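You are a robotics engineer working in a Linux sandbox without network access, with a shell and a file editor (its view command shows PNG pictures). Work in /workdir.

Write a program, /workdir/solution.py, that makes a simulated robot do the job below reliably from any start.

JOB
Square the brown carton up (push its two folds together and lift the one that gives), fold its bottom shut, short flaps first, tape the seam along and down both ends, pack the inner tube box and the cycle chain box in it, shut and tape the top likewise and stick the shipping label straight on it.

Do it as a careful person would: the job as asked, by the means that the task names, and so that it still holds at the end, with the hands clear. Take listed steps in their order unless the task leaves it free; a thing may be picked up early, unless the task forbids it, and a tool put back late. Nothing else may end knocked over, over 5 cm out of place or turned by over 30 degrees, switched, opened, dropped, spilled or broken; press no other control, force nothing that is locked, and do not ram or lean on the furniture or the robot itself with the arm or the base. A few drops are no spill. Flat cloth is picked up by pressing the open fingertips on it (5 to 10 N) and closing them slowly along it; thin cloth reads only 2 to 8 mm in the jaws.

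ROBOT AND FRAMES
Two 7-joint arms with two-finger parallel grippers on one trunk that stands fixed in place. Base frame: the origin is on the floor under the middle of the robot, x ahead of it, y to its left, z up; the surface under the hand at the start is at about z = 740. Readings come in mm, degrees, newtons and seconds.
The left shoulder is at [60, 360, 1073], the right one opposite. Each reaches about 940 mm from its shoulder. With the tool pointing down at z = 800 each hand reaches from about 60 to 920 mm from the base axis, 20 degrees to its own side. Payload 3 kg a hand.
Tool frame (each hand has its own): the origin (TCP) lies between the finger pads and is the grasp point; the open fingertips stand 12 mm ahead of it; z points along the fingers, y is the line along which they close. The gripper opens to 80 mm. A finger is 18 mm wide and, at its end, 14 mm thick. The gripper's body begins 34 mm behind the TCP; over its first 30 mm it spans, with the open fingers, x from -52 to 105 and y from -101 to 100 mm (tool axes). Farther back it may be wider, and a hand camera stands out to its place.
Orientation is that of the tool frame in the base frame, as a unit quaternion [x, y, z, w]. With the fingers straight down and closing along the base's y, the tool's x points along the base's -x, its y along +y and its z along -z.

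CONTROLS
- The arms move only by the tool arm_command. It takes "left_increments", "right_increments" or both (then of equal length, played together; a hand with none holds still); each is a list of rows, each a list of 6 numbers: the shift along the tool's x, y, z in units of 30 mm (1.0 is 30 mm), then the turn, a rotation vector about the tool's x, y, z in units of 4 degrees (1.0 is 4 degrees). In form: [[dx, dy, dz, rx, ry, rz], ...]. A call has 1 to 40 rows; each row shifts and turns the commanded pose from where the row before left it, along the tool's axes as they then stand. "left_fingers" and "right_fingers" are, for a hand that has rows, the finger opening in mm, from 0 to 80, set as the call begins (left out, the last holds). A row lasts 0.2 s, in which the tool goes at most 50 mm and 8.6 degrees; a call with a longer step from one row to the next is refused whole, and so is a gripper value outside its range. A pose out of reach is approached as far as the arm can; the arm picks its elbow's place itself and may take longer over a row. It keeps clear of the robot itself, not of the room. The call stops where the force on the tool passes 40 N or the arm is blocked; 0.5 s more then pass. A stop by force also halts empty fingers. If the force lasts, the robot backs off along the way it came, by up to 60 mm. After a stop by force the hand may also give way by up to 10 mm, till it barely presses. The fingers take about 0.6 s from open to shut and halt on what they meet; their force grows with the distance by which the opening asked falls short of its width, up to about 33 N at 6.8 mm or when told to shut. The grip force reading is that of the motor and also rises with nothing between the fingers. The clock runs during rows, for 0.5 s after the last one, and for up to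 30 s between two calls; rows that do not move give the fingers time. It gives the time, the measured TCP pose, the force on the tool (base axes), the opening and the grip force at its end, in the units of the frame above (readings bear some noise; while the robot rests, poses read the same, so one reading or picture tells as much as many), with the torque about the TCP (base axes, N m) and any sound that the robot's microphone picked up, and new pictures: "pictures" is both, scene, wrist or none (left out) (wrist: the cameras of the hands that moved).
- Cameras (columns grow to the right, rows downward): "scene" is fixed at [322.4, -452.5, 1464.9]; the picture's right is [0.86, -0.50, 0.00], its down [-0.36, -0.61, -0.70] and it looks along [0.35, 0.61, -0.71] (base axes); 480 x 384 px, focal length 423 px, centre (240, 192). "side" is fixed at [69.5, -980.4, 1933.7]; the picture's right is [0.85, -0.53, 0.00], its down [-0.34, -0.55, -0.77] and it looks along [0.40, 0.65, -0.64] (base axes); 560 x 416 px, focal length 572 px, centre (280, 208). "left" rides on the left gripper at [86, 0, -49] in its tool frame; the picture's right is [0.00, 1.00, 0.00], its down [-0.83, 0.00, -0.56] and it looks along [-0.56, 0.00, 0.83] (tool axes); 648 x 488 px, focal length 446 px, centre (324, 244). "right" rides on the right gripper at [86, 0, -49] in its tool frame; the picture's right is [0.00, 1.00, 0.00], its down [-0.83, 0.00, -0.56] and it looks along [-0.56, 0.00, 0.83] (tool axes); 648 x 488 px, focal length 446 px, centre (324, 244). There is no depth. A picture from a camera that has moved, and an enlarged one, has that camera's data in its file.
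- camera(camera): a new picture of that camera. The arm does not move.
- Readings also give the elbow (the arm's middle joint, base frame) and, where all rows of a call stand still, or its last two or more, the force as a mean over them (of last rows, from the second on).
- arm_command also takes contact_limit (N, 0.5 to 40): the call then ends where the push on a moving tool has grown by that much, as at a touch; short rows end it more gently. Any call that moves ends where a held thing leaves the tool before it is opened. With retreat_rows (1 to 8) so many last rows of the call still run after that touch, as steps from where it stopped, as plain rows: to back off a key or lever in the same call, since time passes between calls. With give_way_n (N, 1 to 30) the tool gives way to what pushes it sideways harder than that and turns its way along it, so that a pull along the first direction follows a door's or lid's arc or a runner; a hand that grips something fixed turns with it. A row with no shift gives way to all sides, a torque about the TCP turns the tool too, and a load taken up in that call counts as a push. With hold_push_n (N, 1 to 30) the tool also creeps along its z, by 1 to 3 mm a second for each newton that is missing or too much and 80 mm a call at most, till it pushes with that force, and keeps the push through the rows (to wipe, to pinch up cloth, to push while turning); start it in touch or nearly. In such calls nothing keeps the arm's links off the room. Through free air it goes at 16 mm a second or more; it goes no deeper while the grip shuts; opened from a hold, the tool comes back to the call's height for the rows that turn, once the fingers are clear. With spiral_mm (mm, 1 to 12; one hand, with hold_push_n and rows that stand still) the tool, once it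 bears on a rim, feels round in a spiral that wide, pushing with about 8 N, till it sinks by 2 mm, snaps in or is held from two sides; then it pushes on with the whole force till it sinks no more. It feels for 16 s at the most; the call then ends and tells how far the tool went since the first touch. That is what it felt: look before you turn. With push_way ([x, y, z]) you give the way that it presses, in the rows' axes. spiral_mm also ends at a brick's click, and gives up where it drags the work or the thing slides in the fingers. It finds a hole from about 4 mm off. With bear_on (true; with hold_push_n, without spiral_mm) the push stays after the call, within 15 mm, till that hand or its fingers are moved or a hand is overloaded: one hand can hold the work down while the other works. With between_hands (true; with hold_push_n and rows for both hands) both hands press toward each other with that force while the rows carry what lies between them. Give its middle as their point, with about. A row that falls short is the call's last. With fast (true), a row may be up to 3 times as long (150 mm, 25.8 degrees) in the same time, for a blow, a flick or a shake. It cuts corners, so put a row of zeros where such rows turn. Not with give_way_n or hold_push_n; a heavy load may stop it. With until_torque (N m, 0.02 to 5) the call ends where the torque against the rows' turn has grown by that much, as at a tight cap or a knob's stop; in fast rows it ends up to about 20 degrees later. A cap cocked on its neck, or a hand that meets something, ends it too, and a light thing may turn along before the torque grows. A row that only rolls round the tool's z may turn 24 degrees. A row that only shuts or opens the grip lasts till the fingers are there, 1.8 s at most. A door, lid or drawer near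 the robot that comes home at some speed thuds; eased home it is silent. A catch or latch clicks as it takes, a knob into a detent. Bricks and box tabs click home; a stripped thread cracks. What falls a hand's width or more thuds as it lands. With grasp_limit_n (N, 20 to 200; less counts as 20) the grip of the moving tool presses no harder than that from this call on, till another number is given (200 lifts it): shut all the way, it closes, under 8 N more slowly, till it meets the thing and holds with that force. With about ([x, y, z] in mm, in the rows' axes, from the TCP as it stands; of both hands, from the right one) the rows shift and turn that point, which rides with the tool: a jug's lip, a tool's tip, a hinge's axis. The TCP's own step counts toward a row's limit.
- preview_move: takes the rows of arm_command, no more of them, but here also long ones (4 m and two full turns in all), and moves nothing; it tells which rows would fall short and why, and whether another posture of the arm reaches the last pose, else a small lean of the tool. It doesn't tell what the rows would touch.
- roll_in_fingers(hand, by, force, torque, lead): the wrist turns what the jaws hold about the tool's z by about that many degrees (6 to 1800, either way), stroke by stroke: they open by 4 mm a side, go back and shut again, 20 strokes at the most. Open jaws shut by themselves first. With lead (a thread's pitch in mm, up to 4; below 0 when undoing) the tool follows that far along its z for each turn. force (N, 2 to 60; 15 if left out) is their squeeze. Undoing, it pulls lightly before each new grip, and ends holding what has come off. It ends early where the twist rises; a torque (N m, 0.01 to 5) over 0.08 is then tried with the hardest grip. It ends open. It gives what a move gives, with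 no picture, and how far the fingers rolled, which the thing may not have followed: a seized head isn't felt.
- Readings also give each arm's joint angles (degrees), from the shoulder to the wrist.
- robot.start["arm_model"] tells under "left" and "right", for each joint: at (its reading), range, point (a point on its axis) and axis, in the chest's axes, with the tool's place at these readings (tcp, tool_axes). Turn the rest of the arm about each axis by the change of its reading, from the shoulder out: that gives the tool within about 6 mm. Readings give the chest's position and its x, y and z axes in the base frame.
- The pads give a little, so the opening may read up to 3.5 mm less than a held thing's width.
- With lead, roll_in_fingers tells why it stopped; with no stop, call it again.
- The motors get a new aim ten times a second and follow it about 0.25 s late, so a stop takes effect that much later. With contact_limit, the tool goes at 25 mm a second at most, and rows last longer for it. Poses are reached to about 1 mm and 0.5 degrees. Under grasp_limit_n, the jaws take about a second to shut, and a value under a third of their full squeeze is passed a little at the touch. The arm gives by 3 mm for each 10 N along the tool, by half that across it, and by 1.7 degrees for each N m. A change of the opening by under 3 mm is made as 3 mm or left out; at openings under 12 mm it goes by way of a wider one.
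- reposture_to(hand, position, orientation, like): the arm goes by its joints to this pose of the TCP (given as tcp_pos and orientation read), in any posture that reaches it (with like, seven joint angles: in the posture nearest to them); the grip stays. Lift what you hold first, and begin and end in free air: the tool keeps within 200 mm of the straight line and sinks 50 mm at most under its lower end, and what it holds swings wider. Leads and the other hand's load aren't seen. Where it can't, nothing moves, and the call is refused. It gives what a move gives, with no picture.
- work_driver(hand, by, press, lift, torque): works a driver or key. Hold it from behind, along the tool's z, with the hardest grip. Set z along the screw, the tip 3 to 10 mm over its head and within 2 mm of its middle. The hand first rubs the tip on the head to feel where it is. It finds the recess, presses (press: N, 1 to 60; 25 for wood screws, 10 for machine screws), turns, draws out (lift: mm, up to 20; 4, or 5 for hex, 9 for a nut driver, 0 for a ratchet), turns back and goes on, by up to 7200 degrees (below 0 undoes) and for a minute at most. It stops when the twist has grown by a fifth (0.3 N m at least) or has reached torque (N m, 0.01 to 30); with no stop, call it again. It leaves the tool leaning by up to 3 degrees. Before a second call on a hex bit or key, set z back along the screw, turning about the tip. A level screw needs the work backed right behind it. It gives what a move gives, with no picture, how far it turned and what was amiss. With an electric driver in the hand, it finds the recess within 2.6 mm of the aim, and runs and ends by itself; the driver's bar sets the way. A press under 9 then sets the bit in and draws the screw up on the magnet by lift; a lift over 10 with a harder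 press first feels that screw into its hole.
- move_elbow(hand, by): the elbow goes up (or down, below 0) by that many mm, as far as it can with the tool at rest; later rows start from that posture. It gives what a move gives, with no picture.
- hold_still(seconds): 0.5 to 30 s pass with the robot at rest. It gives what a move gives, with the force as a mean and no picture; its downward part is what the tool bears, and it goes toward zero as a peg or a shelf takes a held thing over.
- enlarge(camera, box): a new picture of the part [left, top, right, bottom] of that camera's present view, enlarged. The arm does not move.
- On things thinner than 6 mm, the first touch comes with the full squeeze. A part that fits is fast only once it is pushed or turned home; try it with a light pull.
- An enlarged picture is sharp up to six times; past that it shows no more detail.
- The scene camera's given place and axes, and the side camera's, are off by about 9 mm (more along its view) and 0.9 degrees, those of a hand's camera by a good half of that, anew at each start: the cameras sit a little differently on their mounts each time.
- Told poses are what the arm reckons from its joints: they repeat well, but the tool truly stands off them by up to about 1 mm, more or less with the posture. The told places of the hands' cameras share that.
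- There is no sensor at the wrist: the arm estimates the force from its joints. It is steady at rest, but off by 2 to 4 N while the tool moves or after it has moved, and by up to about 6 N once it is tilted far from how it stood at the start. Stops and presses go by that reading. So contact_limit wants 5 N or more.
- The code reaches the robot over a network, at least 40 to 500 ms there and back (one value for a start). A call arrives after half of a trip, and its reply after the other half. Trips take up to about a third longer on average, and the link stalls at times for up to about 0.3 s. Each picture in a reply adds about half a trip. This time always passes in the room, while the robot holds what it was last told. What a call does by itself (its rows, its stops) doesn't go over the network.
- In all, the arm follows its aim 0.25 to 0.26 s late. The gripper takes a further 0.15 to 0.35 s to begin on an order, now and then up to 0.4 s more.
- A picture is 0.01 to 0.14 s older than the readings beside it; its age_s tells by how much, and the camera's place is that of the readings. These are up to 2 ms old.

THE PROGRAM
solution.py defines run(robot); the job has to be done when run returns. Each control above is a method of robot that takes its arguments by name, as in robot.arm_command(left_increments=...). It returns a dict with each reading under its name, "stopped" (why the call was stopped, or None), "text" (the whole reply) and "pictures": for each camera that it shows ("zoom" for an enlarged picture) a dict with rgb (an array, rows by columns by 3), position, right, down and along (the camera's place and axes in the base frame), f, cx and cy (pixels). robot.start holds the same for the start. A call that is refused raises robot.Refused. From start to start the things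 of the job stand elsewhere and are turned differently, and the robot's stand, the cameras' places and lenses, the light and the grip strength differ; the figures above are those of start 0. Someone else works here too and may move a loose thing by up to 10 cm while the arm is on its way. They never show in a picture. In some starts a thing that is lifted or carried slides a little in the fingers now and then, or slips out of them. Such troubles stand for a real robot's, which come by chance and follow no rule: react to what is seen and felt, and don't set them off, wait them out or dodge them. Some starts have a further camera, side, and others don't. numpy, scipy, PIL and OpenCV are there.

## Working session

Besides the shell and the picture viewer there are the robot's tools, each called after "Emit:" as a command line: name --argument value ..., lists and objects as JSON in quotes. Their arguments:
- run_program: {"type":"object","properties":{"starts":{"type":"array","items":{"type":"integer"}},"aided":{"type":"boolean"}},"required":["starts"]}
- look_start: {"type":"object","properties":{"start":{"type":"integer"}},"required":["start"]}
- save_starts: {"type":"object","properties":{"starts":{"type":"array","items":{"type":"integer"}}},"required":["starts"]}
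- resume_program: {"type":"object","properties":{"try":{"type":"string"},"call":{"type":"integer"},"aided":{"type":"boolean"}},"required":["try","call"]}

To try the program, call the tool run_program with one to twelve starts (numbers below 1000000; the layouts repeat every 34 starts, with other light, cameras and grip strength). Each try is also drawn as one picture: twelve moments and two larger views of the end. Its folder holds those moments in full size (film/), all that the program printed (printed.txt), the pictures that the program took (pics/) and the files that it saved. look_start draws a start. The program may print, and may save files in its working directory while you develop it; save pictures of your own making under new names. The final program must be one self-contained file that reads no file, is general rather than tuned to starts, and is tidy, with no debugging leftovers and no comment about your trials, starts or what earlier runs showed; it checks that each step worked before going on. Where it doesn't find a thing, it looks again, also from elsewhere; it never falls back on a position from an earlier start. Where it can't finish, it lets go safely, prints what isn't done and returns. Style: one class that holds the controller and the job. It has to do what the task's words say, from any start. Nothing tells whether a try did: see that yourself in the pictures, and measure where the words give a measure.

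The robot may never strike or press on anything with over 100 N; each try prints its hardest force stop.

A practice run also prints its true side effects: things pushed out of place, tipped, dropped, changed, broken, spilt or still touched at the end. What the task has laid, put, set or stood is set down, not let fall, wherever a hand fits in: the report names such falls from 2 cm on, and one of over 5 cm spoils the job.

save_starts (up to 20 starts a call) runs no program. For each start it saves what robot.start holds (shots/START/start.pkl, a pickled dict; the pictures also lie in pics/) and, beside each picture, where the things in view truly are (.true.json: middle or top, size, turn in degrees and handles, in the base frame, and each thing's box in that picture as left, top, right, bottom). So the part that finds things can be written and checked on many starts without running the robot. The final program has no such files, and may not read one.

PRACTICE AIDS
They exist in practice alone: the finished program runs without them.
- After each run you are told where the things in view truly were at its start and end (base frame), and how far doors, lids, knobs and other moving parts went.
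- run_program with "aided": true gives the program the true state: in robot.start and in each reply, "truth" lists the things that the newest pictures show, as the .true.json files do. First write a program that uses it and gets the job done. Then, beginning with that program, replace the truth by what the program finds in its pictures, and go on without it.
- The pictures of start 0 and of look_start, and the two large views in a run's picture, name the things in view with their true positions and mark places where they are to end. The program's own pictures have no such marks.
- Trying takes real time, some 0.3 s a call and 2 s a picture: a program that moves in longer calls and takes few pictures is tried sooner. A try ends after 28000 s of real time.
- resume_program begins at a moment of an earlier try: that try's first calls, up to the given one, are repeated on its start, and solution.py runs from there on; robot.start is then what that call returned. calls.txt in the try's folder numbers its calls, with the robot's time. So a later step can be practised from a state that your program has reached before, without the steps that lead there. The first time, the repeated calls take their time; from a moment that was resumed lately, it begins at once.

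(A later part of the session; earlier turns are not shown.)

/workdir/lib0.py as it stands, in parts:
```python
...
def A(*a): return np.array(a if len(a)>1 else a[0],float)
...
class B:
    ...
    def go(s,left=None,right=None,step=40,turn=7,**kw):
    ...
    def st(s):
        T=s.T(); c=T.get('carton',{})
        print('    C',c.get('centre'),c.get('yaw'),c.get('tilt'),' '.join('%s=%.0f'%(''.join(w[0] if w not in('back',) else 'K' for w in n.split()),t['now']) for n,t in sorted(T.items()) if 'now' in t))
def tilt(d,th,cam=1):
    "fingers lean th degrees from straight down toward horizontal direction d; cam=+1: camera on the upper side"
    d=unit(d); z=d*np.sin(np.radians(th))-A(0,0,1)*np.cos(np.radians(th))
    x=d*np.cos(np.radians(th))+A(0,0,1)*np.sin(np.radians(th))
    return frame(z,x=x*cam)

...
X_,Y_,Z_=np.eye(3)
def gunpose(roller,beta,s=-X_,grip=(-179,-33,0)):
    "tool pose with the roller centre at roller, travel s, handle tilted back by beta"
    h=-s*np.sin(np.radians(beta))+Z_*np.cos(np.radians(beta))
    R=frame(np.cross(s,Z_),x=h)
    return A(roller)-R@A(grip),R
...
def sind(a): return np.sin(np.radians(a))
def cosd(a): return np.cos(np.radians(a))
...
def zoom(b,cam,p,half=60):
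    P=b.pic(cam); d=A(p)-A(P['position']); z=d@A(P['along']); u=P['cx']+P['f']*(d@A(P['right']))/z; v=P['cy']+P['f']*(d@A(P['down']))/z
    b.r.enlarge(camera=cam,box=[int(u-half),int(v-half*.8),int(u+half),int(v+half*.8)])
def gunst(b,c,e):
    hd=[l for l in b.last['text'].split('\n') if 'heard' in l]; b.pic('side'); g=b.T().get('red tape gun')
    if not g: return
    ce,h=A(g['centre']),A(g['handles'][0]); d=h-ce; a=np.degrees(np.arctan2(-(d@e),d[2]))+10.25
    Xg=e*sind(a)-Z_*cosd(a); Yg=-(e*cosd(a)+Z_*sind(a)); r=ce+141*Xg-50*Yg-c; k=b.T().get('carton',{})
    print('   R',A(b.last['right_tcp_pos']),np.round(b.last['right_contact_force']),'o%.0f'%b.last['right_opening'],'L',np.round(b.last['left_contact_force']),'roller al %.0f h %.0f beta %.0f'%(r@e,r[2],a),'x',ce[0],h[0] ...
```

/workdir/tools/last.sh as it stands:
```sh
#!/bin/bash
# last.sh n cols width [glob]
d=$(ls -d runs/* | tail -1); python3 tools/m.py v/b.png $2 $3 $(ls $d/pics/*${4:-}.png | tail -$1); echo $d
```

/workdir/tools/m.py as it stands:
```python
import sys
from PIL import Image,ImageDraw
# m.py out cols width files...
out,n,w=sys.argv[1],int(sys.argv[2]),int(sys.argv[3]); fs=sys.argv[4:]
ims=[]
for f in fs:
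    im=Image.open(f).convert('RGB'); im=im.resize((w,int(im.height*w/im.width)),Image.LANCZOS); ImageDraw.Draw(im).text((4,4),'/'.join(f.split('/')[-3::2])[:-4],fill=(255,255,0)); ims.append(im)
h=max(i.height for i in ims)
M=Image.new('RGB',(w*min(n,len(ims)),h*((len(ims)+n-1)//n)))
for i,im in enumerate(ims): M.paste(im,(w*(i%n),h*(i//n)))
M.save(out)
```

Emit:
resume_program --try "038_start9" --call 66 --aided true

```text
start 9: the program ran to its end; ended at 206 s after 25 calls; force stops 0; side effects: spares carton back bottom is still touched; spares carton front bottom is still touched; spares gun is still touched; picture: runs/041_start9/film.png
truly, at the start (base frame, mm): brown carton middle [578.0, 195.0, 742.0], turned -90.0 degrees; inner tube box middle [561.0, 505.0, 764.0], turned -116.0 degrees; brown carton inside top [538.0, 195.0, 818.0], turned -90.0 degrees; cycle chain box middle [463.0, 425.0, 756.0], turned -95.0 degrees; shipping label middle [683.0, 435.0, 815.0], turned -90.0 degrees; brown carton back bottom flap middle [494.0, 45.0, 751.0], turned to 0.0 degrees (shut 90.0, open 0.0); brown carton back wall middle [578.0, 45.0, 751.0], turned to 178.0 degrees (shut 90.0, open 0.0); brown carton front bottom flap middle [494.0, 195.0, 742.0], turned to 0.0 degrees (shut 90.0, open 0.0); brown carton left bottom flap middle [498.0, 230.0, 748.0], turned to 0.0 degrees (shut 90.0, open 0.0); brown carton left wall middle [578.0, 230.0, 748.0], turned to 2.0 degrees (shut 90.0, open 0.0); brown carton back top flap middle [662.0, 45.0, 751.0], turned to 0.0 degrees (shut 90.0, open 0.0); brown carton front top flap middle [662.0, 195.0, 742.0], turned to 0.0 degrees (shut 90.0, open 0.0); red tape gun middle [602.0,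 -183.0, 769.0], turned 5.0 degrees; brown carton left top flap middle [658.0, 230.0, 748.0], turned to 0.0 degrees (shut 90.0, open 0.0)
truly, at the end (base frame, mm): brown carton middle [448.0, 89.0, 861.0], turned -90.0 degrees; inner tube box middle [561.0, 505.0, 764.0], turned -116.0 degrees; brown carton inside top [525.0, 89.0, 901.0], turned -90.0 degrees; shipping label middle [683.0, 435.0, 815.0], turned -90.0 degrees; brown carton front bottom flap middle [486.0, 89.0, 907.0], turned to 90.3 degrees (shut 90.0, open 0.0); brown carton back bottom flap middle [564.0, 89.0, 907.0], turned to 90.3 degrees (shut 90.0, open 0.0); red tape gun middle [519.0, -193.0, 988.0], turned 90.0 degrees; brown carton right bottom flap middle [526.0, 16.0, 903.0], turned to 90.0 degrees (shut 90.0, open 0.0); brown carton left bottom flap middle [525.0, 163.0, 903.0], turned to 90.0 degrees (shut 90.0, open 0.0); brown carton back wall middle [602.0, 90.0, 861.0], turned to 90.2 degrees (shut 90.0, open 0.0); brown carton right wall middle [526.0, -23.0, 861.0], turned to 89.8 degrees (shut 90.0, open 0.0); brown carton back top flap middle [600.0, 90.0, 778.0], turned to 2.5 degrees (shut 90.0, open 0.0); brown carton front top flap middle [448.0, 89.0, 778.0], turned to -0.6 degrees (shut 90.0, open 0.0); brown carton right top flap middle [526.0, -23.0, 781.0], turned to 0.0 degrees (shut 90.0, open 0.0); label feeder middle [709.0, 435.0, 777.0], turned -90.0 degrees; carton leaflet middle [947.0, 120.0, 873.0], turned -90.0 degrees
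truly, parts that move: brown carton back bottom flap turns from 90 (shut) to 0 (open) degrees: 0 at the start, 0 to 90.3 on the way, 90.3 at the end; brown carton back wall turns from 90 (shut) to 0 (open) degrees: 178 at the start, 90.2 to 178 on the way, 90.2 at the end; brown carton front bottom flap turns from 90 (shut) to 0 (open) degrees: 0 at the start, 0 to 90.3 on the way, 90.3 at the end; brown carton left bottom flap turns from 90 (shut) to 0 (open) degrees: 0 at the start, 0 to 90 on the way, 90 at the end; brown carton left wall turns from 90 (shut) to 0 (open) degrees: 2 at the start, 2 to 2 on the way, 2 at the end; brown carton back top flap turns from 90 (shut) to 0 (open) degrees: 0 at the start, 0 to 2.7 on the way, 2.5 at the end; brown carton front top flap turns from 90 (shut) to 0 (open) degrees: 0 at the start, -0.6 to 0 on the way, -0.6 at the end; brown carton left top flap turns from 90 (shut) to 0 (open) degrees: 0 at the start, 0 to 0 on the way, 0 at the end
    C [448.0, 89.0, 861.0] -90.0 90 Kbf=90 Ktf=3 Kw=90 fbf=90 lbf=90 rbf=90 rtf=0 rw=90
t185.0 L [524.6  87.7 923.3] F[-2  0 35] o69 R [ 521.3 -228.1  950.4] F[-1  4 -8] o22
   R [ 518.9 -178.8 1007.8] [-2.  3. -9.] o22 L [-1. -1. 35.] roller al -149 h -42 beta 30 x 519.0 519.0 90 C [448.0, 89.0, 861.0] []
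   R [ 519.  -158.3 1007.4] [ 0.  2. -8.] o22 L [-1. -1. 35.] roller al -129 h -42 beta 30 x 519.0 520.0 90 C [448.0, 89.0, 861.0] []
   R [ 518.5 -155.2 1007.3] [-1.  1. -9.] o22 L [-1. -2. 36.] roller al -125 h -42 beta 30 x 519.0 519.0 90 C [448.0, 89.0, 861.0] []
   R [ 518.9 -153.1 1007. ] [ -2.  -3. -10.] o22 L [-1. -1. 35.] roller al -126 h -46 beta 29 x 519.0 520.0 90 C [448.0, 89.0, 861.0] ['heard: rip']
   R [ 518.8 -150.3 1006.9] [-1. -3. -8.] o22 L [-1. -1. 35.] roller al -127 h -48 beta 27 x 519.0 520.0 90 C [448.0, 89.0, 861.0] []
   R [ 518.6 -150.1 1011.5] [ -1.  -2. -10.] o22 L [-1. -1. 35.] roller al -127 h -44 beta 27 x 519.0 519.0 90 C [448.0, 89.0, 861.0] []
   R [ 518.5 -149.9 1021.9] [-0.  0. -8.] o22 L [-0. -1. 35.] roller al -127 h -33 beta 27 x 519.0 519.0 90 C [448.0, 89.0, 861.0] ['heard: rip']
   R [ 518.7 -149.9 1032.2] [-0. -1. -9.] o22 L [-0. -1. 35.] roller al -127 h -23 beta 27 x 519.0 520.0 90 C [448.0, 89.0, 861.0] []
   R [ 518.5 -198.6 1032.3] [-0.  4. -9.] o22 L [-1. -1. 35.] roller al -168 h -18 beta 30 x 519.0 519.0 90 C [448.0, 89.0, 861.0] []
```

```bash
cd /workdir; bash tools/last.sh 2 2 640 '*zoom'
```

```text
runs/041_start9
```

View /workdir/v/b.png

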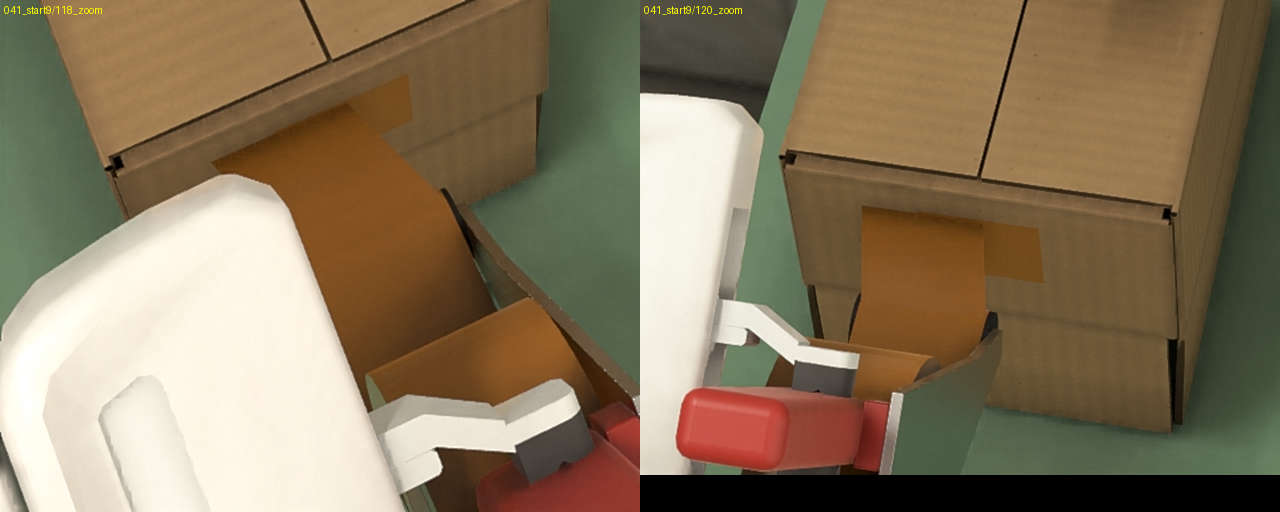

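```bash
cd /workdir
cat > exp.py <<'E'
def main(robot):
    b=B(robot); b.quiet=True; b.abort=False
    c=A(525,89,909); e=Y_
    P=lambda al,h,be:gunpose(c+e*al+Z_*h-X_*3,be,s=e)
    RL=tilt(-e,30,1); tip=lambda h,al:(c+e*al+Z_*h-RL@A(-7,0,11),RL)
    b.cmd['left']=tip(-6,0)
    b.go(right=[P(-135,-20,30)],step=10); b.go(right=[P(-120,-20,30),P(-120,-5,30)],step=4); gunst(b,c,e)
    for a in (30,60,90):
        b.go(right=[P(-112-8*cosd(a),-2+10*sind(a),30-a/4.5)],step=4); gunst(b,c,e)
    b.go(right=[P(-75,8,10)],step=5); gunst(b,c,e)
    b.go(left=[tip(60,20)],step=10); b.st()
    b.go(left=[(A(520,400,1380),tilt(X_,30,1))]); b.st()
    for al,be in ((-20,0),(40,-20),(95,-40)):
        b.go(right=[P(al,8,be)],step=7); gunst(b,c,e)
    b.pic('scene'); print(b.last['right_joint angles'])
    for a in (0,30,60,90):
        b.go(right=[P(112+11*sind(a),-2+10*cosd(a),-48)],step=4); gunst(b,c,e)
    for h in (-15,-30,-45):
        b.go(right=[P(123,h,-48)],step=4); gunst(b,c,e)
    b.pic('scene'); print(b.last['right_joint angles'])
    for be in (-40,-32,-24,-16):
        b.go(right=[P(125+max(0,(38+be)*.45),-45,be)],step=4,turn=2); gunst(b,c,e)
    b.go(right=[P(190,-30,-16)],step=6); gunst(b,c,e)
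    b.go(right=[P(190,100,-16)],step=10); gunst(b,c,e); b.pic('scene'); b.st()
E
cat kin.py lib0.py exp.py > solution.py; tail -5 runs/041_start9/calls.txt
```

```text
87 204.2 s camera
88 204.6 s camera
89 205.1 s enlarge
90 205.6 s camera
91 206.0 s enlarge
```

Emit:
resume_program --try "041_start9" --call 91 --aided true

```text
start 9: the program ran to its end; ended at 265 s after 48 calls; force stops 0; side effects: spares gun is still touched; picture: runs/042_start9/film.png
truly, at the start (base frame, mm): brown carton middle [578.0, 195.0, 742.0], turned -90.0 degrees; inner tube box middle [561.0, 505.0, 764.0], turned -116.0 degrees; brown carton inside top [538.0, 195.0, 818.0], turned -90.0 degrees; cycle chain box middle [463.0, 425.0, 756.0], turned -95.0 degrees; shipping label middle [683.0, 435.0, 815.0], turned -90.0 degrees; brown carton back bottom flap middle [494.0, 45.0, 751.0], turned to 0.0 degrees (shut 90.0, open 0.0); brown carton back wall middle [578.0, 45.0, 751.0], turned to 178.0 degrees (shut 90.0, open 0.0); brown carton front bottom flap middle [494.0, 195.0, 742.0], turned to 0.0 degrees (shut 90.0, open 0.0); brown carton left bottom flap middle [498.0, 230.0, 748.0], turned to 0.0 degrees (shut 90.0, open 0.0); brown carton left wall middle [578.0, 230.0, 748.0], turned to 2.0 degrees (shut 90.0, open 0.0); brown carton back top flap middle [662.0, 45.0, 751.0], turned to 0.0 degrees (shut 90.0, open 0.0); brown carton front top flap middle [662.0, 195.0, 742.0], turned to 0.0 degrees (shut 90.0, open 0.0); red tape gun middle [602.0, -183.0, 769.0], turned 5.0 degrees; brown carton left top flap middle [658.0, 230.0, 748.0], turned to 0.0 degrees (shut 90.0, open 0.0)
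truly, at the end (base frame, mm): brown carton middle [444.0, 183.0, 861.0], turned -89.0 degrees; inner tube box middle [561.0, 505.0, 764.0], turned -116.0 degrees; brown carton inside top [521.0, 185.0, 901.0], turned -89.0 degrees; cycle chain box middle [463.0, 425.0, 756.0], turned -95.0 degrees; shipping label middle [683.0, 435.0, 815.0], turned -90.0 degrees; red tape gun middle [522.0, -122.0, 1149.0], turned 91.0 degrees; brown carton right bottom flap middle [522.0, 111.0, 903.0], turned to 89.7 degrees (shut 90.0, open 0.0); brown carton right wall middle [523.0, 73.0, 861.0], turned to 89.8 degrees (shut 90.0, open 0.0); brown carton front bottom flap middle [482.0, 184.0, 907.0], turned to 89.9 degrees (shut 90.0, open 0.0); brown carton back bottom flap middle [559.0, 185.0, 907.0], turned to 89.9 degrees (shut 90.0, open 0.0); brown carton left bottom flap middle [519.0, 258.0, 903.0], turned to 89.7 degrees (shut 90.0, open 0.0)
truly, parts that move: brown carton back bottom flap turns from 90 (shut) to 0 (open) degrees: 0 at the start, 0 to 90.3 on the way, 89.9 at the end; brown carton back wall turns from 90 (shut) to 0 (open) degrees: 178 at the start, 90.2 to 178 on the way, 90.2 at the end; brown carton front bottom flap turns from 90 (shut) to 0 (open) degrees: 0 at the start, 0 to 90.3 on the way, 89.9 at the end; brown carton left bottom flap turns from 90 (shut) to 0 (open) degrees: 0 at the start, 0 to 90 on the way, 89.7 at the end; brown carton left wall turns from 90 (shut) to 0 (open) degrees: 2 at the start, 2 to 2 on the way, 2 at the end; brown carton back top flap turns from 90 (shut) to 0 (open) degrees: 0 at the start, 0 to 2.7 on the way, 1.3 at the end; brown carton front top flap turns from 90 (shut) to 0 (open) degrees: 0 at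 the start, -0.6 to 0.5 on the way, 0.4 at the end; brown carton left top flap turns from 90 (shut) to 0 (open) degrees: 0 at the start, 0 to 0 on the way, 0 at the end
.0 524.0 89 C [444.0, 182.0, 861.0] []
OFF right 303 | right hand out of reach, approached as far as the arm can: row 1 (row 1: the arm would meet the other arm; short by 3.0 mm and 0.0 degrees) right joints allow a turn about the tool's z of: [0.0, -170.0]
   R [ 522.2   25.4 1094.5] [-2.  3. -8.] o22 L [-0. -1.  0.] roller al -27 h 4 beta 1 x 522.0 524.0 89 C [444.0, 182.0, 861.0] []
OFF right 306 | right hand out of reach, approached as far as the arm can: row 1 (row 1: the arm would meet the other arm; short by 4.0 mm and 0.0 degrees) right joints allow a turn about the tool's z of: [0.0, -170.0]
   R [ 522.2   25.4 1094.5] [-2.  3. -8.] o22 L [-0. -1.  0.] roller al -27 h 4 beta 1 x 522.0 524.0 89 C [444.0, 182.0, 861.0] []
OFF right 310 | right hand out of reach, approached as far as the arm can: row 1 (row 1: the arm would meet the other arm; short by 4.0 mm and 0.0 degrees) right joints allow a turn about the tool's z of: [0.0, -170.0]
   R [ 522.2   25.4 1094.5] [-2.  3. -8.] o22 L [-0. -1.  0.] roller al -27 h 4 beta 1 x 522.0 524.0 89 C [444.0, 182.0, 861.0] []
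[50.8, 2.1, 1.7, 134.2, -118.9, 65.1, -36.1]
OFF right 309 | right joints allow a turn about the tool's z of: [140.0, -180.0]
   R [ 522.3    1.9 1088.8] [-1.  3. -9.] o22 L [-1. -1.  0.] roller al -28 h 4 beta 8 x 523.0 524.0 89 C [444.0, 183.0, 861.0] []
OFF right 306 | right joints allow a turn about the tool's z of: [130.0, -190.0]
   R [ 522.1  -19.  1081.7] [ 1.  4. -8.] o22 L [ 0. -1.  1.] roller al -25 h 7 beta 16 x 522.0 523.0 89 C [444.0, 183.0, 861.0] []
OFF right 303 | right joints allow a turn about the tool's z of: [120.0, -200.0]
   R [ 522.2  -38.8 1070.6] [-1.  4. -8.] o22 L [ 0. -1.  1.] roller al -21 h 9 beta 25 x 522.0 523.0 89 C [444.0, 183.0, 861.0] []
OFF right 298 | right joints allow a turn about the tool's z of: [110.0, -210.0]
   R [ 521.9  -56.6 1057. ] [-2.  2. -9.] o22 L [ 0. -1.  1.] roller al -20 h 12 beta 32 x 522.0 523.0 89 C [444.0, 183.0, 861.0] []
OFF right 332 | right joints allow a turn about the tool's z of: [120.0, -200.0]
   R [ 521.7  -31.6 1108.6] [-0.  4. -8.] o22 L [ 0. -1.  1.] roller al 5 h 63 beta 32 x 522.0 523.0 89 C [444.0, 183.0, 861.0] []
OFF right 426 | right joints allow a turn about the tool's z of: [180.0, -280.0]
   R [ 521.7 -129.5 1193.3] [ -3.   4. -10.] o22 L [-0. -0.  2.] roller al -93 h 148 beta 32 x 522.0 523.0 89 C [444.0, 183.0, 861.0] ['heard: snap']
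    C [444.0, 183.0, 861.0] -89.0 90 Kbf=90 fbf=90 lbf=90 rbf=90 rw=90
```

```bash
cd /workdir; head -22 runs/042_start9/printed.txt | cut -c1-230; bash tools/last.sh 3 3 640 '*scene'
```

```text
   R [ 521.7 -151.  1041.4] [-2. -2. -8.] o22 L [-1. -1. 35.] roller al -126 h -13 beta 28 x 522.0 522.0 90 C [448.0, 89.0, 861.0] ['heard: rip']
   R [ 522.1 -132.8 1062. ] [-3. -2. -9.] o22 L [-0. -1. 35.] roller al -128 h -5 beta 21 x 523.0 523.0 90 C [448.0, 89.0, 861.0] []
   R [ 522.5 -112.4 1077.7] [-2. -1. -5.] o22 L [-1. -1. 35.] roller al -124 h 1 beta 14 x 523.0 523.0 90 C [448.0, 89.0, 861.0] ['heard: rip']
   R [ 523.1  -88.8 1089.7] [ 0. -0. -3.] o22 L [-0. -1. 35.] roller al -119 h 6 beta 8 x 524.0 524.0 90 C [448.0, 89.0, 861.0] []
   R [ 524.3  -52.6 1096.7] [-1. -9. 13.] o26 L [-0. -1. 34.] roller al -117 h 7 beta -3 x 524.0 525.0 90 C [448.0, 89.0, 861.0] []
    C [444.0, 175.0, 861.0] -88.0 90 Kbf=90 Ktf=1 Kw=90 fbf=90 ftf=0 lbf=90 rbf=90 rtf=0 rw=90
OFF left 74 | left hand out of reach, approached as far as the arm can: row 12 (row 12: joint 7 at its end (1 is at the shoulder); short by 29.0 mm and 5.0 degrees) left joints allow a turn about the tool's z of: [330.0, 0.0]
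    C [444.0, 175.0, 861.0] -88.0 90 Kbf=90 Ktf=1 Kw=90 fbf=90 ftf=0 lbf=90 rbf=90 rtf=0 rw=90
   R [ 521.8   24.5 1094.6] [-2.  4. -9.] o22 L [-0. -1.  0.] roller al -28 h 4 beta 1 x 521.0 523.0 89 C [444.0, 182.0, 861.0] []
OFF right 134 | right hand out of reach, approached as far as the arm can: row 1 (row 1: the arm would meet the other arm; short by 6.0 mm and 1.0 degrees) right joints allow a turn about the tool's z of: [0.0, -170.0]
   R [ 522.1   25.4 1095.1] [-2.  4. -8.] o22 L [-0. -1.  0.] roller al -27 h 4 beta 1 x 522.0 524.0 89 C [444.0, 182.0, 861.0] []
OFF right 249 | right hand out of reach, approached as far as the arm can: row 1 (row 1: the arm would meet the other arm; short by 7.0 mm and 1.0 degrees) right joints allow a turn about the tool's z of: [0.0, -170.0]
   R [ 522.2   25.4 1094.5] [-2.  3. -8.] o22 L [-0. -1.  0.] roller al -27 h 4 beta 1 x 522.0 524.0 89 C [444.0, 182.0, 861.0] []
[50.8, 2.1, 1.7, 134.2, -118.9, 65.1, -36.1]
OFF right 288 | right hand out of reach, approached as far as the arm can: row 1 (row 1: the arm would meet the other arm; short by 4.0 mm and 1.0 degrees) right joints allow a turn about the tool's z of: [0.0, -170.0]
   R [ 522.2   25.4 1094.5] [-2.  3. -8.] o22 L [-0. -1.  0.] roller al -27 h 4 beta 1 x 522.0 524.0 89 C [444.0, 182.0, 861.0] []
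OFF right 294 | right joints allow a turn about the tool's z of: [0.0, -170.0]
   R [ 522.2   25.4 1094.5] [-2.  3. -8.] o22 L [-0. -1.  0.] roller al -27 h 4 beta 1 x 522.0 524.0 89 C [444.0, 182.0, 861.0] []
OFF right 299 | right joints allow a turn about the tool's z of: [0.0, -170.0]
   R [ 522.2   25.4 1094.5] [-2.  3. -8.] o22 L [-0. -1.  0.] roller al -27 h 4 beta 1 x 522.0 524.0 89 C [444.0, 182.0, 861.0] []
OFF right 301 | right joints allow a turn about the tool's z of: [0.0, -170.0]
   R [ 522.2   25.4 1094.5] [-2.  3. -8.] o22 L [-0. -1.  0.] roller al -27 h 4 beta 1 x 522.0 524.0 89 C [444.0, 182.0, 861.0] []
runs/042_start9
```

View /workdir/runs/042_start9/film.png

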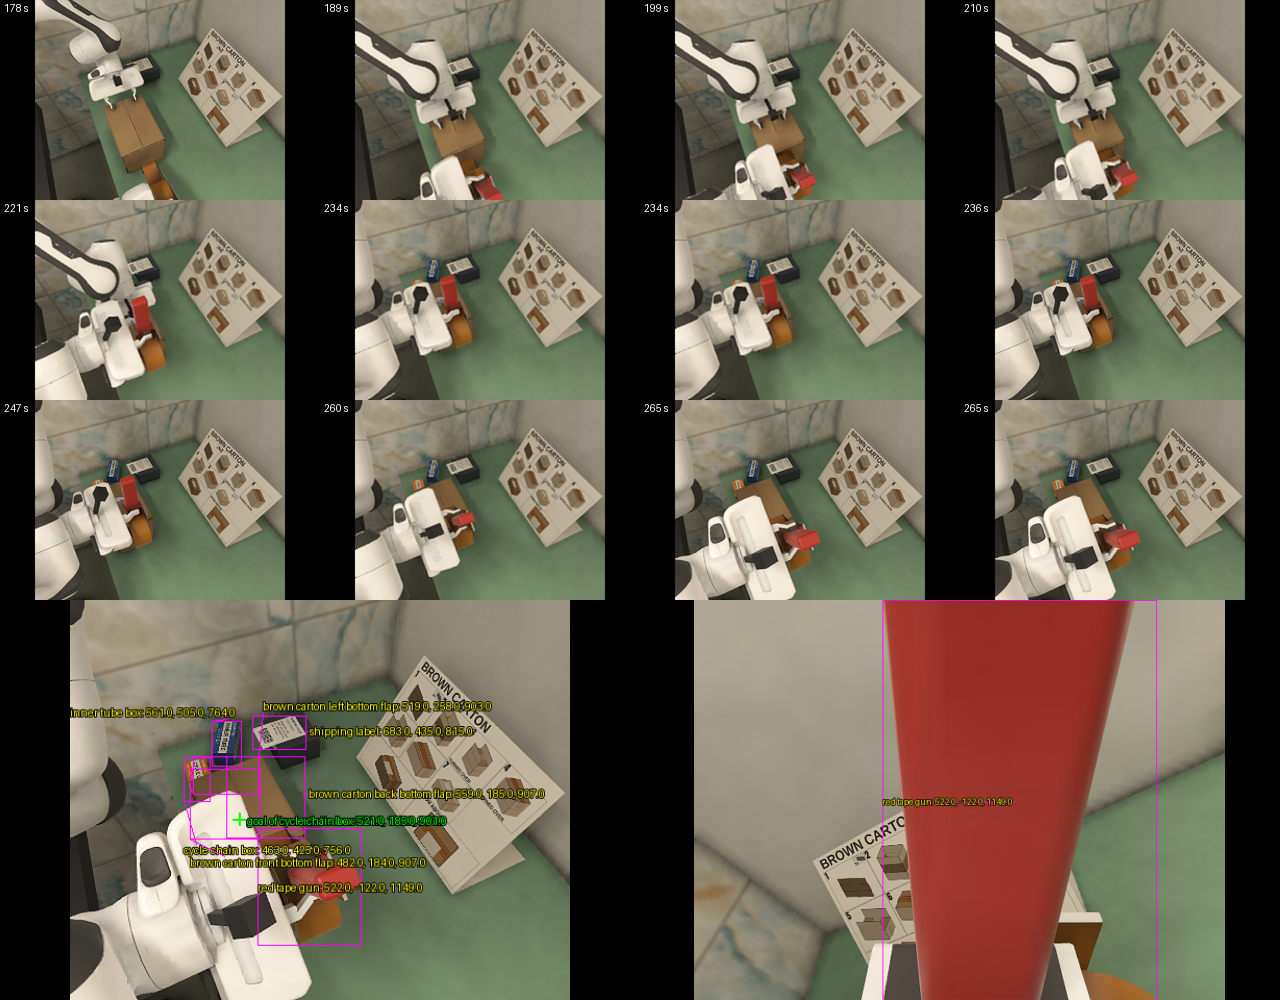

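```bash
cd /workdir
cat > exp.py <<'E'
def main(robot):
    b=B(robot); b.quiet=True; b.abort=False
    print(b.last['left_joint angles'],b.last['left_tcp_pos'],b.last['left_elbow'],b.last['right_joint angles'])
    b.go(right=[(b.cmd['right'][0]+A(0,-200,0),None)],step=20)
    zoom(b,'scene',(523,90,890),70); zoom(b,'side',(523,90,890),55);zoom(b,'side',b.cmd['right'][0]+A(0,100,-120),55)
E
cat kin.py lib0.py exp.py > solution.py; tail -1 runs/042_start9/calls.txt
```

```text
139 264.5 s camera
```

Emit:
resume_program --try "042_start9" --call 139 --aided true

```text
start 9: the program ran to its end; ended at 270 s after 7 calls; force stops 0; side effects: spares gun is still touched; picture: runs/043_start9/film.png
truly, at the start (base frame, mm): brown carton middle [578.0, 195.0, 742.0], turned -90.0 degrees; inner tube box middle [561.0, 505.0, 764.0], turned -116.0 degrees; brown carton inside top [538.0, 195.0, 818.0], turned -90.0 degrees; cycle chain box middle [463.0, 425.0, 756.0], turned -95.0 degrees; shipping label middle [683.0, 435.0, 815.0], turned -90.0 degrees; brown carton back bottom flap middle [494.0, 45.0, 751.0], turned to 0.0 degrees (shut 90.0, open 0.0); brown carton back wall middle [578.0, 45.0, 751.0], turned to 178.0 degrees (shut 90.0, open 0.0); brown carton front bottom flap middle [494.0, 195.0, 742.0], turned to 0.0 degrees (shut 90.0, open 0.0); brown carton left bottom flap middle [498.0, 230.0, 748.0], turned to 0.0 degrees (shut 90.0, open 0.0); brown carton left wall middle [578.0, 230.0, 748.0], turned to 2.0 degrees (shut 90.0, open 0.0); brown carton back top flap middle [662.0, 45.0, 751.0], turned to 0.0 degrees (shut 90.0, open 0.0); brown carton front top flap middle [662.0, 195.0, 742.0], turned to 0.0 degrees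 (shut 90.0, open 0.0); red tape gun middle [602.0, -183.0, 769.0], turned 5.0 degrees; brown carton left top flap middle [658.0, 230.0, 748.0], turned to 0.0 degrees (shut 90.0, open 0.0)
truly, at the end (base frame, mm): brown carton middle [444.0, 183.0, 861.0], turned -89.0 degrees; inner tube box middle [561.0, 505.0, 764.0], turned -116.0 degrees; brown carton inside top [521.0, 185.0, 901.0], turned -89.0 degrees; cycle chain box middle [463.0, 425.0, 756.0], turned -95.0 degrees; shipping label middle [683.0, 435.0, 815.0], turned -90.0 degrees; red tape gun middle [522.0, -322.0, 1148.0], turned 91.0 degrees; brown carton left bottom flap middle [519.0, 258.0, 903.0], turned to 89.7 degrees (shut 90.0, open 0.0); brown carton back bottom flap middle [559.0, 185.0, 907.0], turned to 89.9 degrees (shut 90.0, open 0.0); brown carton front bottom flap middle [482.0, 184.0, 907.0], turned to 89.9 degrees (shut 90.0, open 0.0)
truly, parts that move: brown carton back bottom flap turns from 90 (shut) to 0 (open) degrees: 0 at the start, 0 to 90.3 on the way, 89.9 at the end; brown carton back wall turns from 90 (shut) to 0 (open) degrees: 178 at the start, 90.2 to 178 on the way, 90.2 at the end; brown carton front bottom flap turns from 90 (shut) to 0 (open) degrees: 0 at the start, 0 to 90.3 on the way, 89.9 at the end; brown carton left bottom flap turns from 90 (shut) to 0 (open) degrees: 0 at the start, 0 to 89.7 on the way, 89.7 at the end; brown carton left wall turns from 90 (shut) to 0 (open) degrees: 2 at the start, 2 to 2 on the way, 2 at the end; brown carton back top flap turns from 90 (shut) to 0 (open) degrees: 0 at the start, 0 to 2.5 on the way, 1.3 at the end; brown carton front top flap turns from 90 (shut) to 0 (open) degrees: 0 at the start, 0 to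 0 on the way, 0 at the end; brown carton left top flap turns from 90 (shut) to 0 (open) degrees: 0 at the start, 0 to 0 on the way, 0 at the end
[-123.2, -88.9, 29.8, 117.0, 92.3, 132.4, 118.8] [518.2, 358.3, 1319.2] [267.0, 119.1, 1151.0] [43.4, -26.0, -8.4, 148.2, -128.6, 48.5, -11.3]
```

```bash
cd /workdir; bash tools/last.sh 6 3 640
```

```text
runs/043_start9
```

View /workdir/v/b.png

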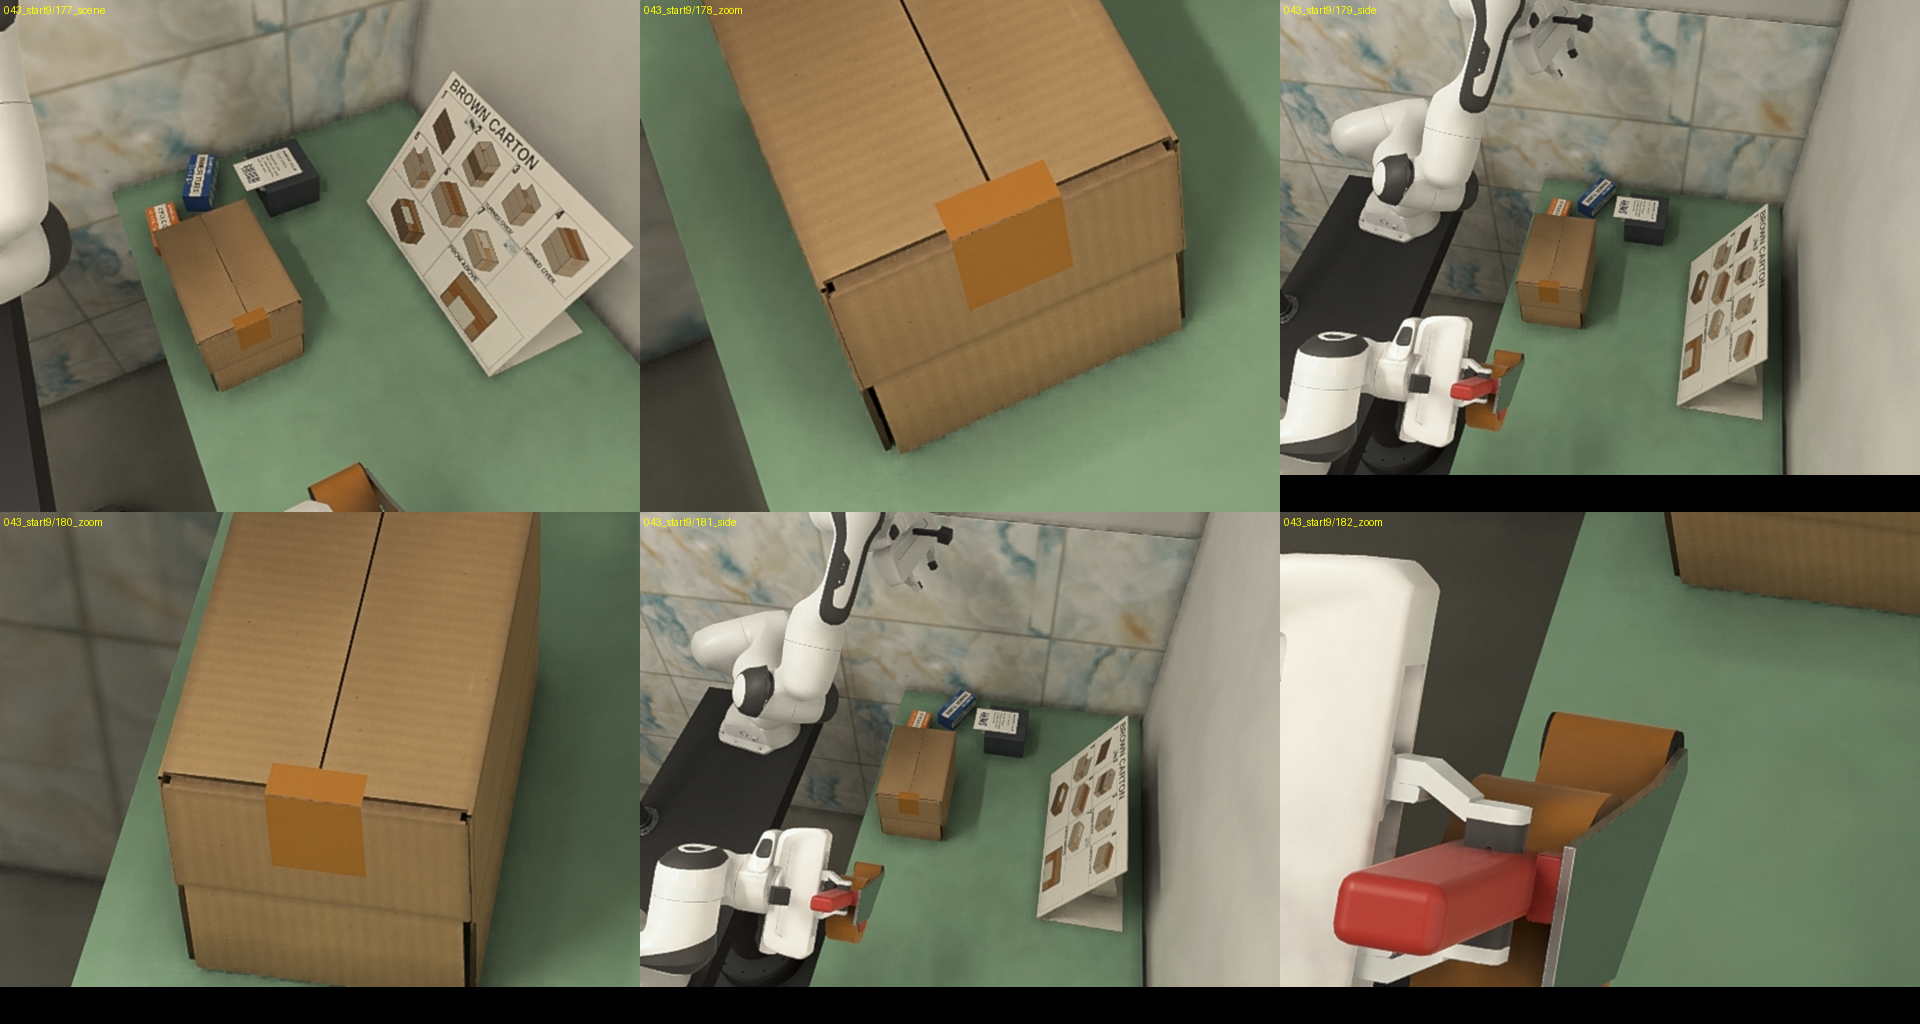

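```bash
cd /workdir
cat > exp.py <<'E'
def main(robot):
    b=B(robot); b.quiet=True; b.abort=False
    c=A(525,89,909); e=Y_
    P=lambda al,h,be:gunpose(c+e*al+Z_*h-X_*3,be,s=e)
    RL=tilt(-e,30,1); tip=lambda h,al,RL=RL:(c+e*al+Z_*h-RL@A(-7,0,11),RL)
    b.cmd['left']=tip(-6,0); b.cmd['right']=P(-170,-15,30)
    b.go(right=[P(-135,-20,30)],step=10); b.go(right=[P(-120,-20,30),P(-120,-8,30)],step=4); gunst(b,c,e)
    b.go(right=[P(-127,0,30),P(-125,22,20),P(-104,24,10)],step=6); gunst(b,c,e)
    b.go(right=[P(-104,10,10)],step=4); gunst(b,c,e)
    b.go(right=[P(-80,10,10)],step=5); gunst(b,c,e)
    b.go(left=[tip(60,20)],step=10); b.st(); print(b.last['left_joint angles'])
    RV=tilt(-e,0,1)
    b.go(left=[tip(200,120),(A(480,230,1270),RV)]); b.st(); print(b.last['left_joint angles'],b.last['left_elbow'])
    for al,be in ((-20,-10),(40,-30),(100,-45)):
        b.go(right=[P(al,10,be)],step=7); gunst(b,c,e)
    print(b.last['right_joint angles'])
    b.go(left=[tip(300,-40,RV),tip(20,-40,RV)],step=20); b.go(left=[tip(-6,-40,RV)],step=5); gunst(b,c,e); print(b.last['left_joint angles'],b.last['left_elbow'])
    b.go(right=[P(108,20,-47),P(135,18,-47),P(135,-10,-47)],step=6); gunst(b,c,e)
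    for al in (127,123,119):
        b.go(right=[P(al,-10,-47)],step=4); gunst(b,c,e)
    for h in (-25,-45):
        b.go(right=[P(119,h,-47)],step=4); gunst(b,c,e)
    print(b.last['right_joint angles'])
    for be in (-41,-35,-29,-23):
        b.go(right=[P(121+max(0,(38+be)*.45),-45,be)],step=4,turn=2); gunst(b,c,e)
    b.go(right=[P(160,-45,-23)],step=6); gunst(b,c,e)
    b.pic('scene'); b.pic('left'); b.st()
E
cat kin.py lib0.py exp.py > solution.py
```

```text
(no output)
```

Emit:
resume_program --try "041_start9" --call 91 --aided true

```text
start 9: the program ran to its end; ended at 273 s after 44 calls; force stops 0; side effects: spares gun is still touched; picture: runs/044_start9/film.png
truly, at the start (base frame, mm): brown carton middle [578.0, 195.0, 742.0], turned -90.0 degrees; inner tube box middle [561.0, 505.0, 764.0], turned -116.0 degrees; brown carton inside top [538.0, 195.0, 818.0], turned -90.0 degrees; cycle chain box middle [463.0, 425.0, 756.0], turned -95.0 degrees; shipping label middle [683.0, 435.0, 815.0], turned -90.0 degrees; brown carton back bottom flap middle [494.0, 45.0, 751.0], turned to 0.0 degrees (shut 90.0, open 0.0); brown carton back wall middle [578.0, 45.0, 751.0], turned to 178.0 degrees (shut 90.0, open 0.0); brown carton front bottom flap middle [494.0, 195.0, 742.0], turned to 0.0 degrees (shut 90.0, open 0.0); brown carton left bottom flap middle [498.0, 230.0, 748.0], turned to 0.0 degrees (shut 90.0, open 0.0); brown carton left wall middle [578.0, 230.0, 748.0], turned to 2.0 degrees (shut 90.0, open 0.0); brown carton back top flap middle [662.0, 45.0, 751.0], turned to 0.0 degrees (shut 90.0, open 0.0); brown carton front top flap middle [662.0, 195.0, 742.0], turned to 0.0 degrees (shut 90.0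, open 0.0); red tape gun middle [602.0, -183.0, 769.0], turned 5.0 degrees; brown carton left top flap middle [658.0, 230.0, 748.0], turned to 0.0 degrees (shut 90.0, open 0.0)
truly, at the end (base frame, mm): brown carton middle [446.0, 81.0, 861.0], turned -90.0 degrees; inner tube box middle [561.0, 505.0, 764.0], turned -116.0 degrees; brown carton inside top [523.0, 81.0, 901.0], turned -90.0 degrees; cycle chain box middle [463.0, 425.0, 756.0], turned -95.0 degrees; shipping label middle [683.0, 435.0, 815.0], turned -90.0 degrees; red tape gun middle [518.0, 258.0, 1012.0], turned -90.0 degrees; brown carton right bottom flap middle [523.0, 7.0, 903.0], turned to 90.0 degrees (shut 90.0, open 0.0); brown carton front bottom flap middle [484.0, 81.0, 907.0], turned to 90.3 degrees (shut 90.0, open 0.0); brown carton back bottom flap middle [561.0, 81.0, 907.0], turned to 90.3 degrees (shut 90.0, open 0.0); brown carton right wall middle [524.0, -31.0, 861.0], turned to 89.8 degrees (shut 90.0, open 0.0); brown carton back wall middle [600.0, 82.0, 861.0], turned to 90.2 degrees (shut 90.0, open 0.0); brown carton right top flap middle [524.0, -31.0, 782.0], turned to 0.0 degrees (shut 90.0, open 0.0); brown carton front top flap middle [447.0, 81.0, 778.0], turned to 1.1 degrees (shut 90.0, open 0.0); brown carton back top flap middle [599.0, 82.0, 778.0], turned to 0.8 degrees (shut 90.0, open 0.0); label feeder middle [709.0, 435.0, 777.0], turned -90.0 degrees
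truly, parts that move: brown carton back bottom flap turns from 90 (shut) to 0 (open) degrees: 0 at the start, 0 to 90.3 on the way, 90.3 at the end; brown carton back wall turns from 90 (shut) to 0 (open) degrees: 178 at the start, 90.2 to 178 on the way, 90.2 at the end; brown carton front bottom flap turns from 90 (shut) to 0 (open) degrees: 0 at the start, 0 to 90.3 on the way, 90.3 at the end; brown carton left bottom flap turns from 90 (shut) to 0 (open) degrees: 0 at the start, 0 to 0 on the way, 0 at the end; brown carton left wall turns from 90 (shut) to 0 (open) degrees: 2 at the start, 2 to 2 on the way, 2 at the end; brown carton back top flap turns from 90 (shut) to 0 (open) degrees: 0 at the start, 0 to 2.5 on the way, 0.8 at the end; brown carton front top flap turns from 90 (shut) to 0 (open) degrees: 0 at the start, -0.6 to 1.1 on the way, 1.1 at the end; brown carton left top flap turns from 90 (shut) to 0 (open) degrees: 0 at the start, 0 to 0 on the way, 0 at the end
oller al 38 h 12 beta -30 x 519.0 519.0 90 C [446.0, 89.0, 861.0] ['heard: rip, rip, rip, rip']
   R [ 518.2  292.7 1072. ] [-0.  4. -2.] o22 L [ 1. -1.  1.] roller al 97 h 12 beta -46 x 519.0 519.0 90 C [446.0, 89.0, 861.0] ['heard: rip, rip']
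[62.3, 40.0, 6.0, 83.3, -106.3, 72.9, -100.6]
OFF left 101 | left hand out of reach, approached as far as the arm can: row 19 (row 19: the arm would meet the other arm; short by 10.0 mm and 0.0 degrees) left joints allow a turn about the tool's z of: [330.0, 0.0]
OFF left 110 | left hand out of reach, approached as far as the arm can: row 5 (row 5: the arm would meet the other arm; short by 4.0 mm and 0.0 degrees) left joints allow a turn about the tool's z of: [330.0, 0.0]
   R [ 518.2  292.8 1071.6] [-1.  4. -1.] o22 L [1. 1. 2.] roller al 97 h 12 beta -46 x 519.0 519.0 90 C [446.0, 89.0, 861.0] []
[-87.6, -10.0, 120.4, 119.0, 10.1, 56.5, 117.7] [127.1, 261.2, 1377.0]
   R [ 517.8  333.9 1046.9] [ 1.  5. -7.] o22 L [0. 1. 2.] roller al 135 h -11 beta -47 x 519.0 518.0 90 C [446.0, 89.0, 861.0] []
   R [ 517.8  325.2 1047.5] [-2.  4. -8.] o22 L [1. 1. 2.] roller al 127 h -11 beta -47 x 519.0 518.0 90 C [446.0, 89.0, 861.0] []
   R [ 517.2  321.9 1047. ] [-0.  4. -8.] o22 L [0. 1. 2.] roller al 124 h -11 beta -47 x 518.0 518.0 90 C [446.0, 86.0, 861.0] []
   R [ 517.4  317.7 1047.5] [-2.  3. -8.] o22 L [0. 0. 2.] roller al 117 h -9 beta -47 x 518.0 518.0 90 C [446.0, 82.0, 861.0] []
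   R [ 517.7  317.5 1032.6] [-1.  5. -7.] o22 L [0. 1. 2.] roller al 117 h -24 beta -47 x 518.0 518.0 90 C [446.0, 81.0, 861.0] []
   R [ 517.5  317.2 1012.4] [-2.  4. -8.] o22 L [0. 0. 2.] roller al 117 h -44 beta -47 x 519.0 518.0 90 C [446.0, 81.0, 861.0] []
[64.2, 49.3, 5.0, 75.7, -106.6, 73.5, -100.2]
   R [ 517.8  303.6 1022.7] [-2.  4. -7.] o22 L [0. 1. 2.] roller al 120 h -45 beta -41 x 518.0 519.0 90 C [446.0, 81.0, 861.0] []
   R [ 517.4  287.9 1031.8] [-2.  4. -8.] o22 L [1. 0. 2.] roller al 121 h -46 beta -35 x 518.0 518.0 90 C [446.0, 81.0, 861.0] []
   R [ 517.6  272.8 1038.1] [-1.  5. -9.] o22 L [1. 0. 2.] roller al 125 h -47 beta -29 x 518.0 518.0 90 C [446.0, 81.0, 861.0] []
   R [ 517.1  257.  1043.6] [ -2.   4. -10.] o22 L [1. 1. 2.] roller al 128 h -46 beta -23 x 517.0 518.0 90 C [446.0, 81.0, 861.0] []
   R [ 517.5  289.7 1043.1] [-0.  4. -9.] o22 L [1. 0. 2.] roller al 161 h -46 beta -23 x 518.0 518.0 90 C [446.0, 81.0, 861.0] []
    C [446.0, 81.0, 861.0] -90.0 90 Kbf=90 Ktf=1 Kw=90 fbf=90 ftf=1 rbf=90 rtf=0 rw=90
```

```bash
cd /workdir; head -14 runs/044_start9/printed.txt | cut -c1-230; bash tools/last.sh 3 3 640
```

```text
   R [ 519.  -150.4 1037.8] [ -2.  -3. -10.] o22 L [-1. -0. 35.] roller al -127 h -18 beta 27 x 519.0 520.0 90 C [448.0, 89.0, 861.0] ['heard: rip']
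   R [ 518.7  -78.1 1103.4] [-1.  3. -6.] o22 L [-1. -1. 35.] roller al -103 h 21 beta 10 x 519.0 519.0 90 C [448.0, 89.0, 861.0] []
   R [ 519.3  -77.6 1093.2] [-0.  4.  2.] o22 L [-0. -1. 35.] roller al -100 h 12 beta 11 x 520.0 520.0 90 C [448.0, 89.0, 861.0] ['heard: rip']
   R [ 518.9  -54.3 1093.5] [-1.  0.  0.] o22 L [-0. -1. 35.] roller al -76 h 12 beta 11 x 520.0 520.0 90 C [448.0, 89.0, 861.0] ['heard: rip']
    C [446.0, 89.0, 861.0] -90.0 90 Kbf=90 Ktf=1 Kw=90 fbf=90 ftf=1 ltf=0 rbf=90 rtf=0 rw=90
[33.0, 0.9, -9.3, 136.1, 45.4, 39.7, 78.9]
    C [446.0, 89.0, 861.0] -90.0 90 Kbf=90 Ktf=1 Kw=90 fbf=90 ftf=1 ltf=0 rbf=90 rtf=0 rw=90
[24.3, -21.1, -5.3, 112.4, -2.2, 88.7, 109.7] [28.9, 382.0, 1396.9]
   R [ 519.5   67.8 1106.5] [0. 3. 3.] o22 L [ 0. -0.  0.] roller al -20 h 12 beta -10 x 520.0 520.0 90 C [446.0, 89.0, 861.0] ['heard: rip, rip, rip']
   R [ 518.5  190.4 1094.8] [0. 1. 0.] o22 L [ 0. -0.  0.] roller al 38 h 12 beta -30 x 519.0 519.0 90 C [446.0, 89.0, 861.0] ['heard: rip, rip, rip, rip']
   R [ 518.2  292.7 1072. ] [-0.  4. -2.] o22 L [ 1. -1.  1.] roller al 97 h 12 beta -46 x 519.0 519.0 90 C [446.0, 89.0, 861.0] ['heard: rip, rip']
[62.3, 40.0, 6.0, 83.3, -106.3, 72.9, -100.6]
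OFF left 101 | left hand out of reach, approached as far as the arm can: row 19 (row 19: the arm would meet the other arm; short by 10.0 mm and 0.0 degrees) left joints allow a turn about the tool's z of: [330.0, 0.0]
OFF left 110 | left hand out of reach, approached as far as the arm can: row 5 (row 5: the arm would meet the other arm; short by 4.0 mm and 0.0 degrees) left joints allow a turn about the tool's z of: [330.0, 0.0]
runs/044_start9
```

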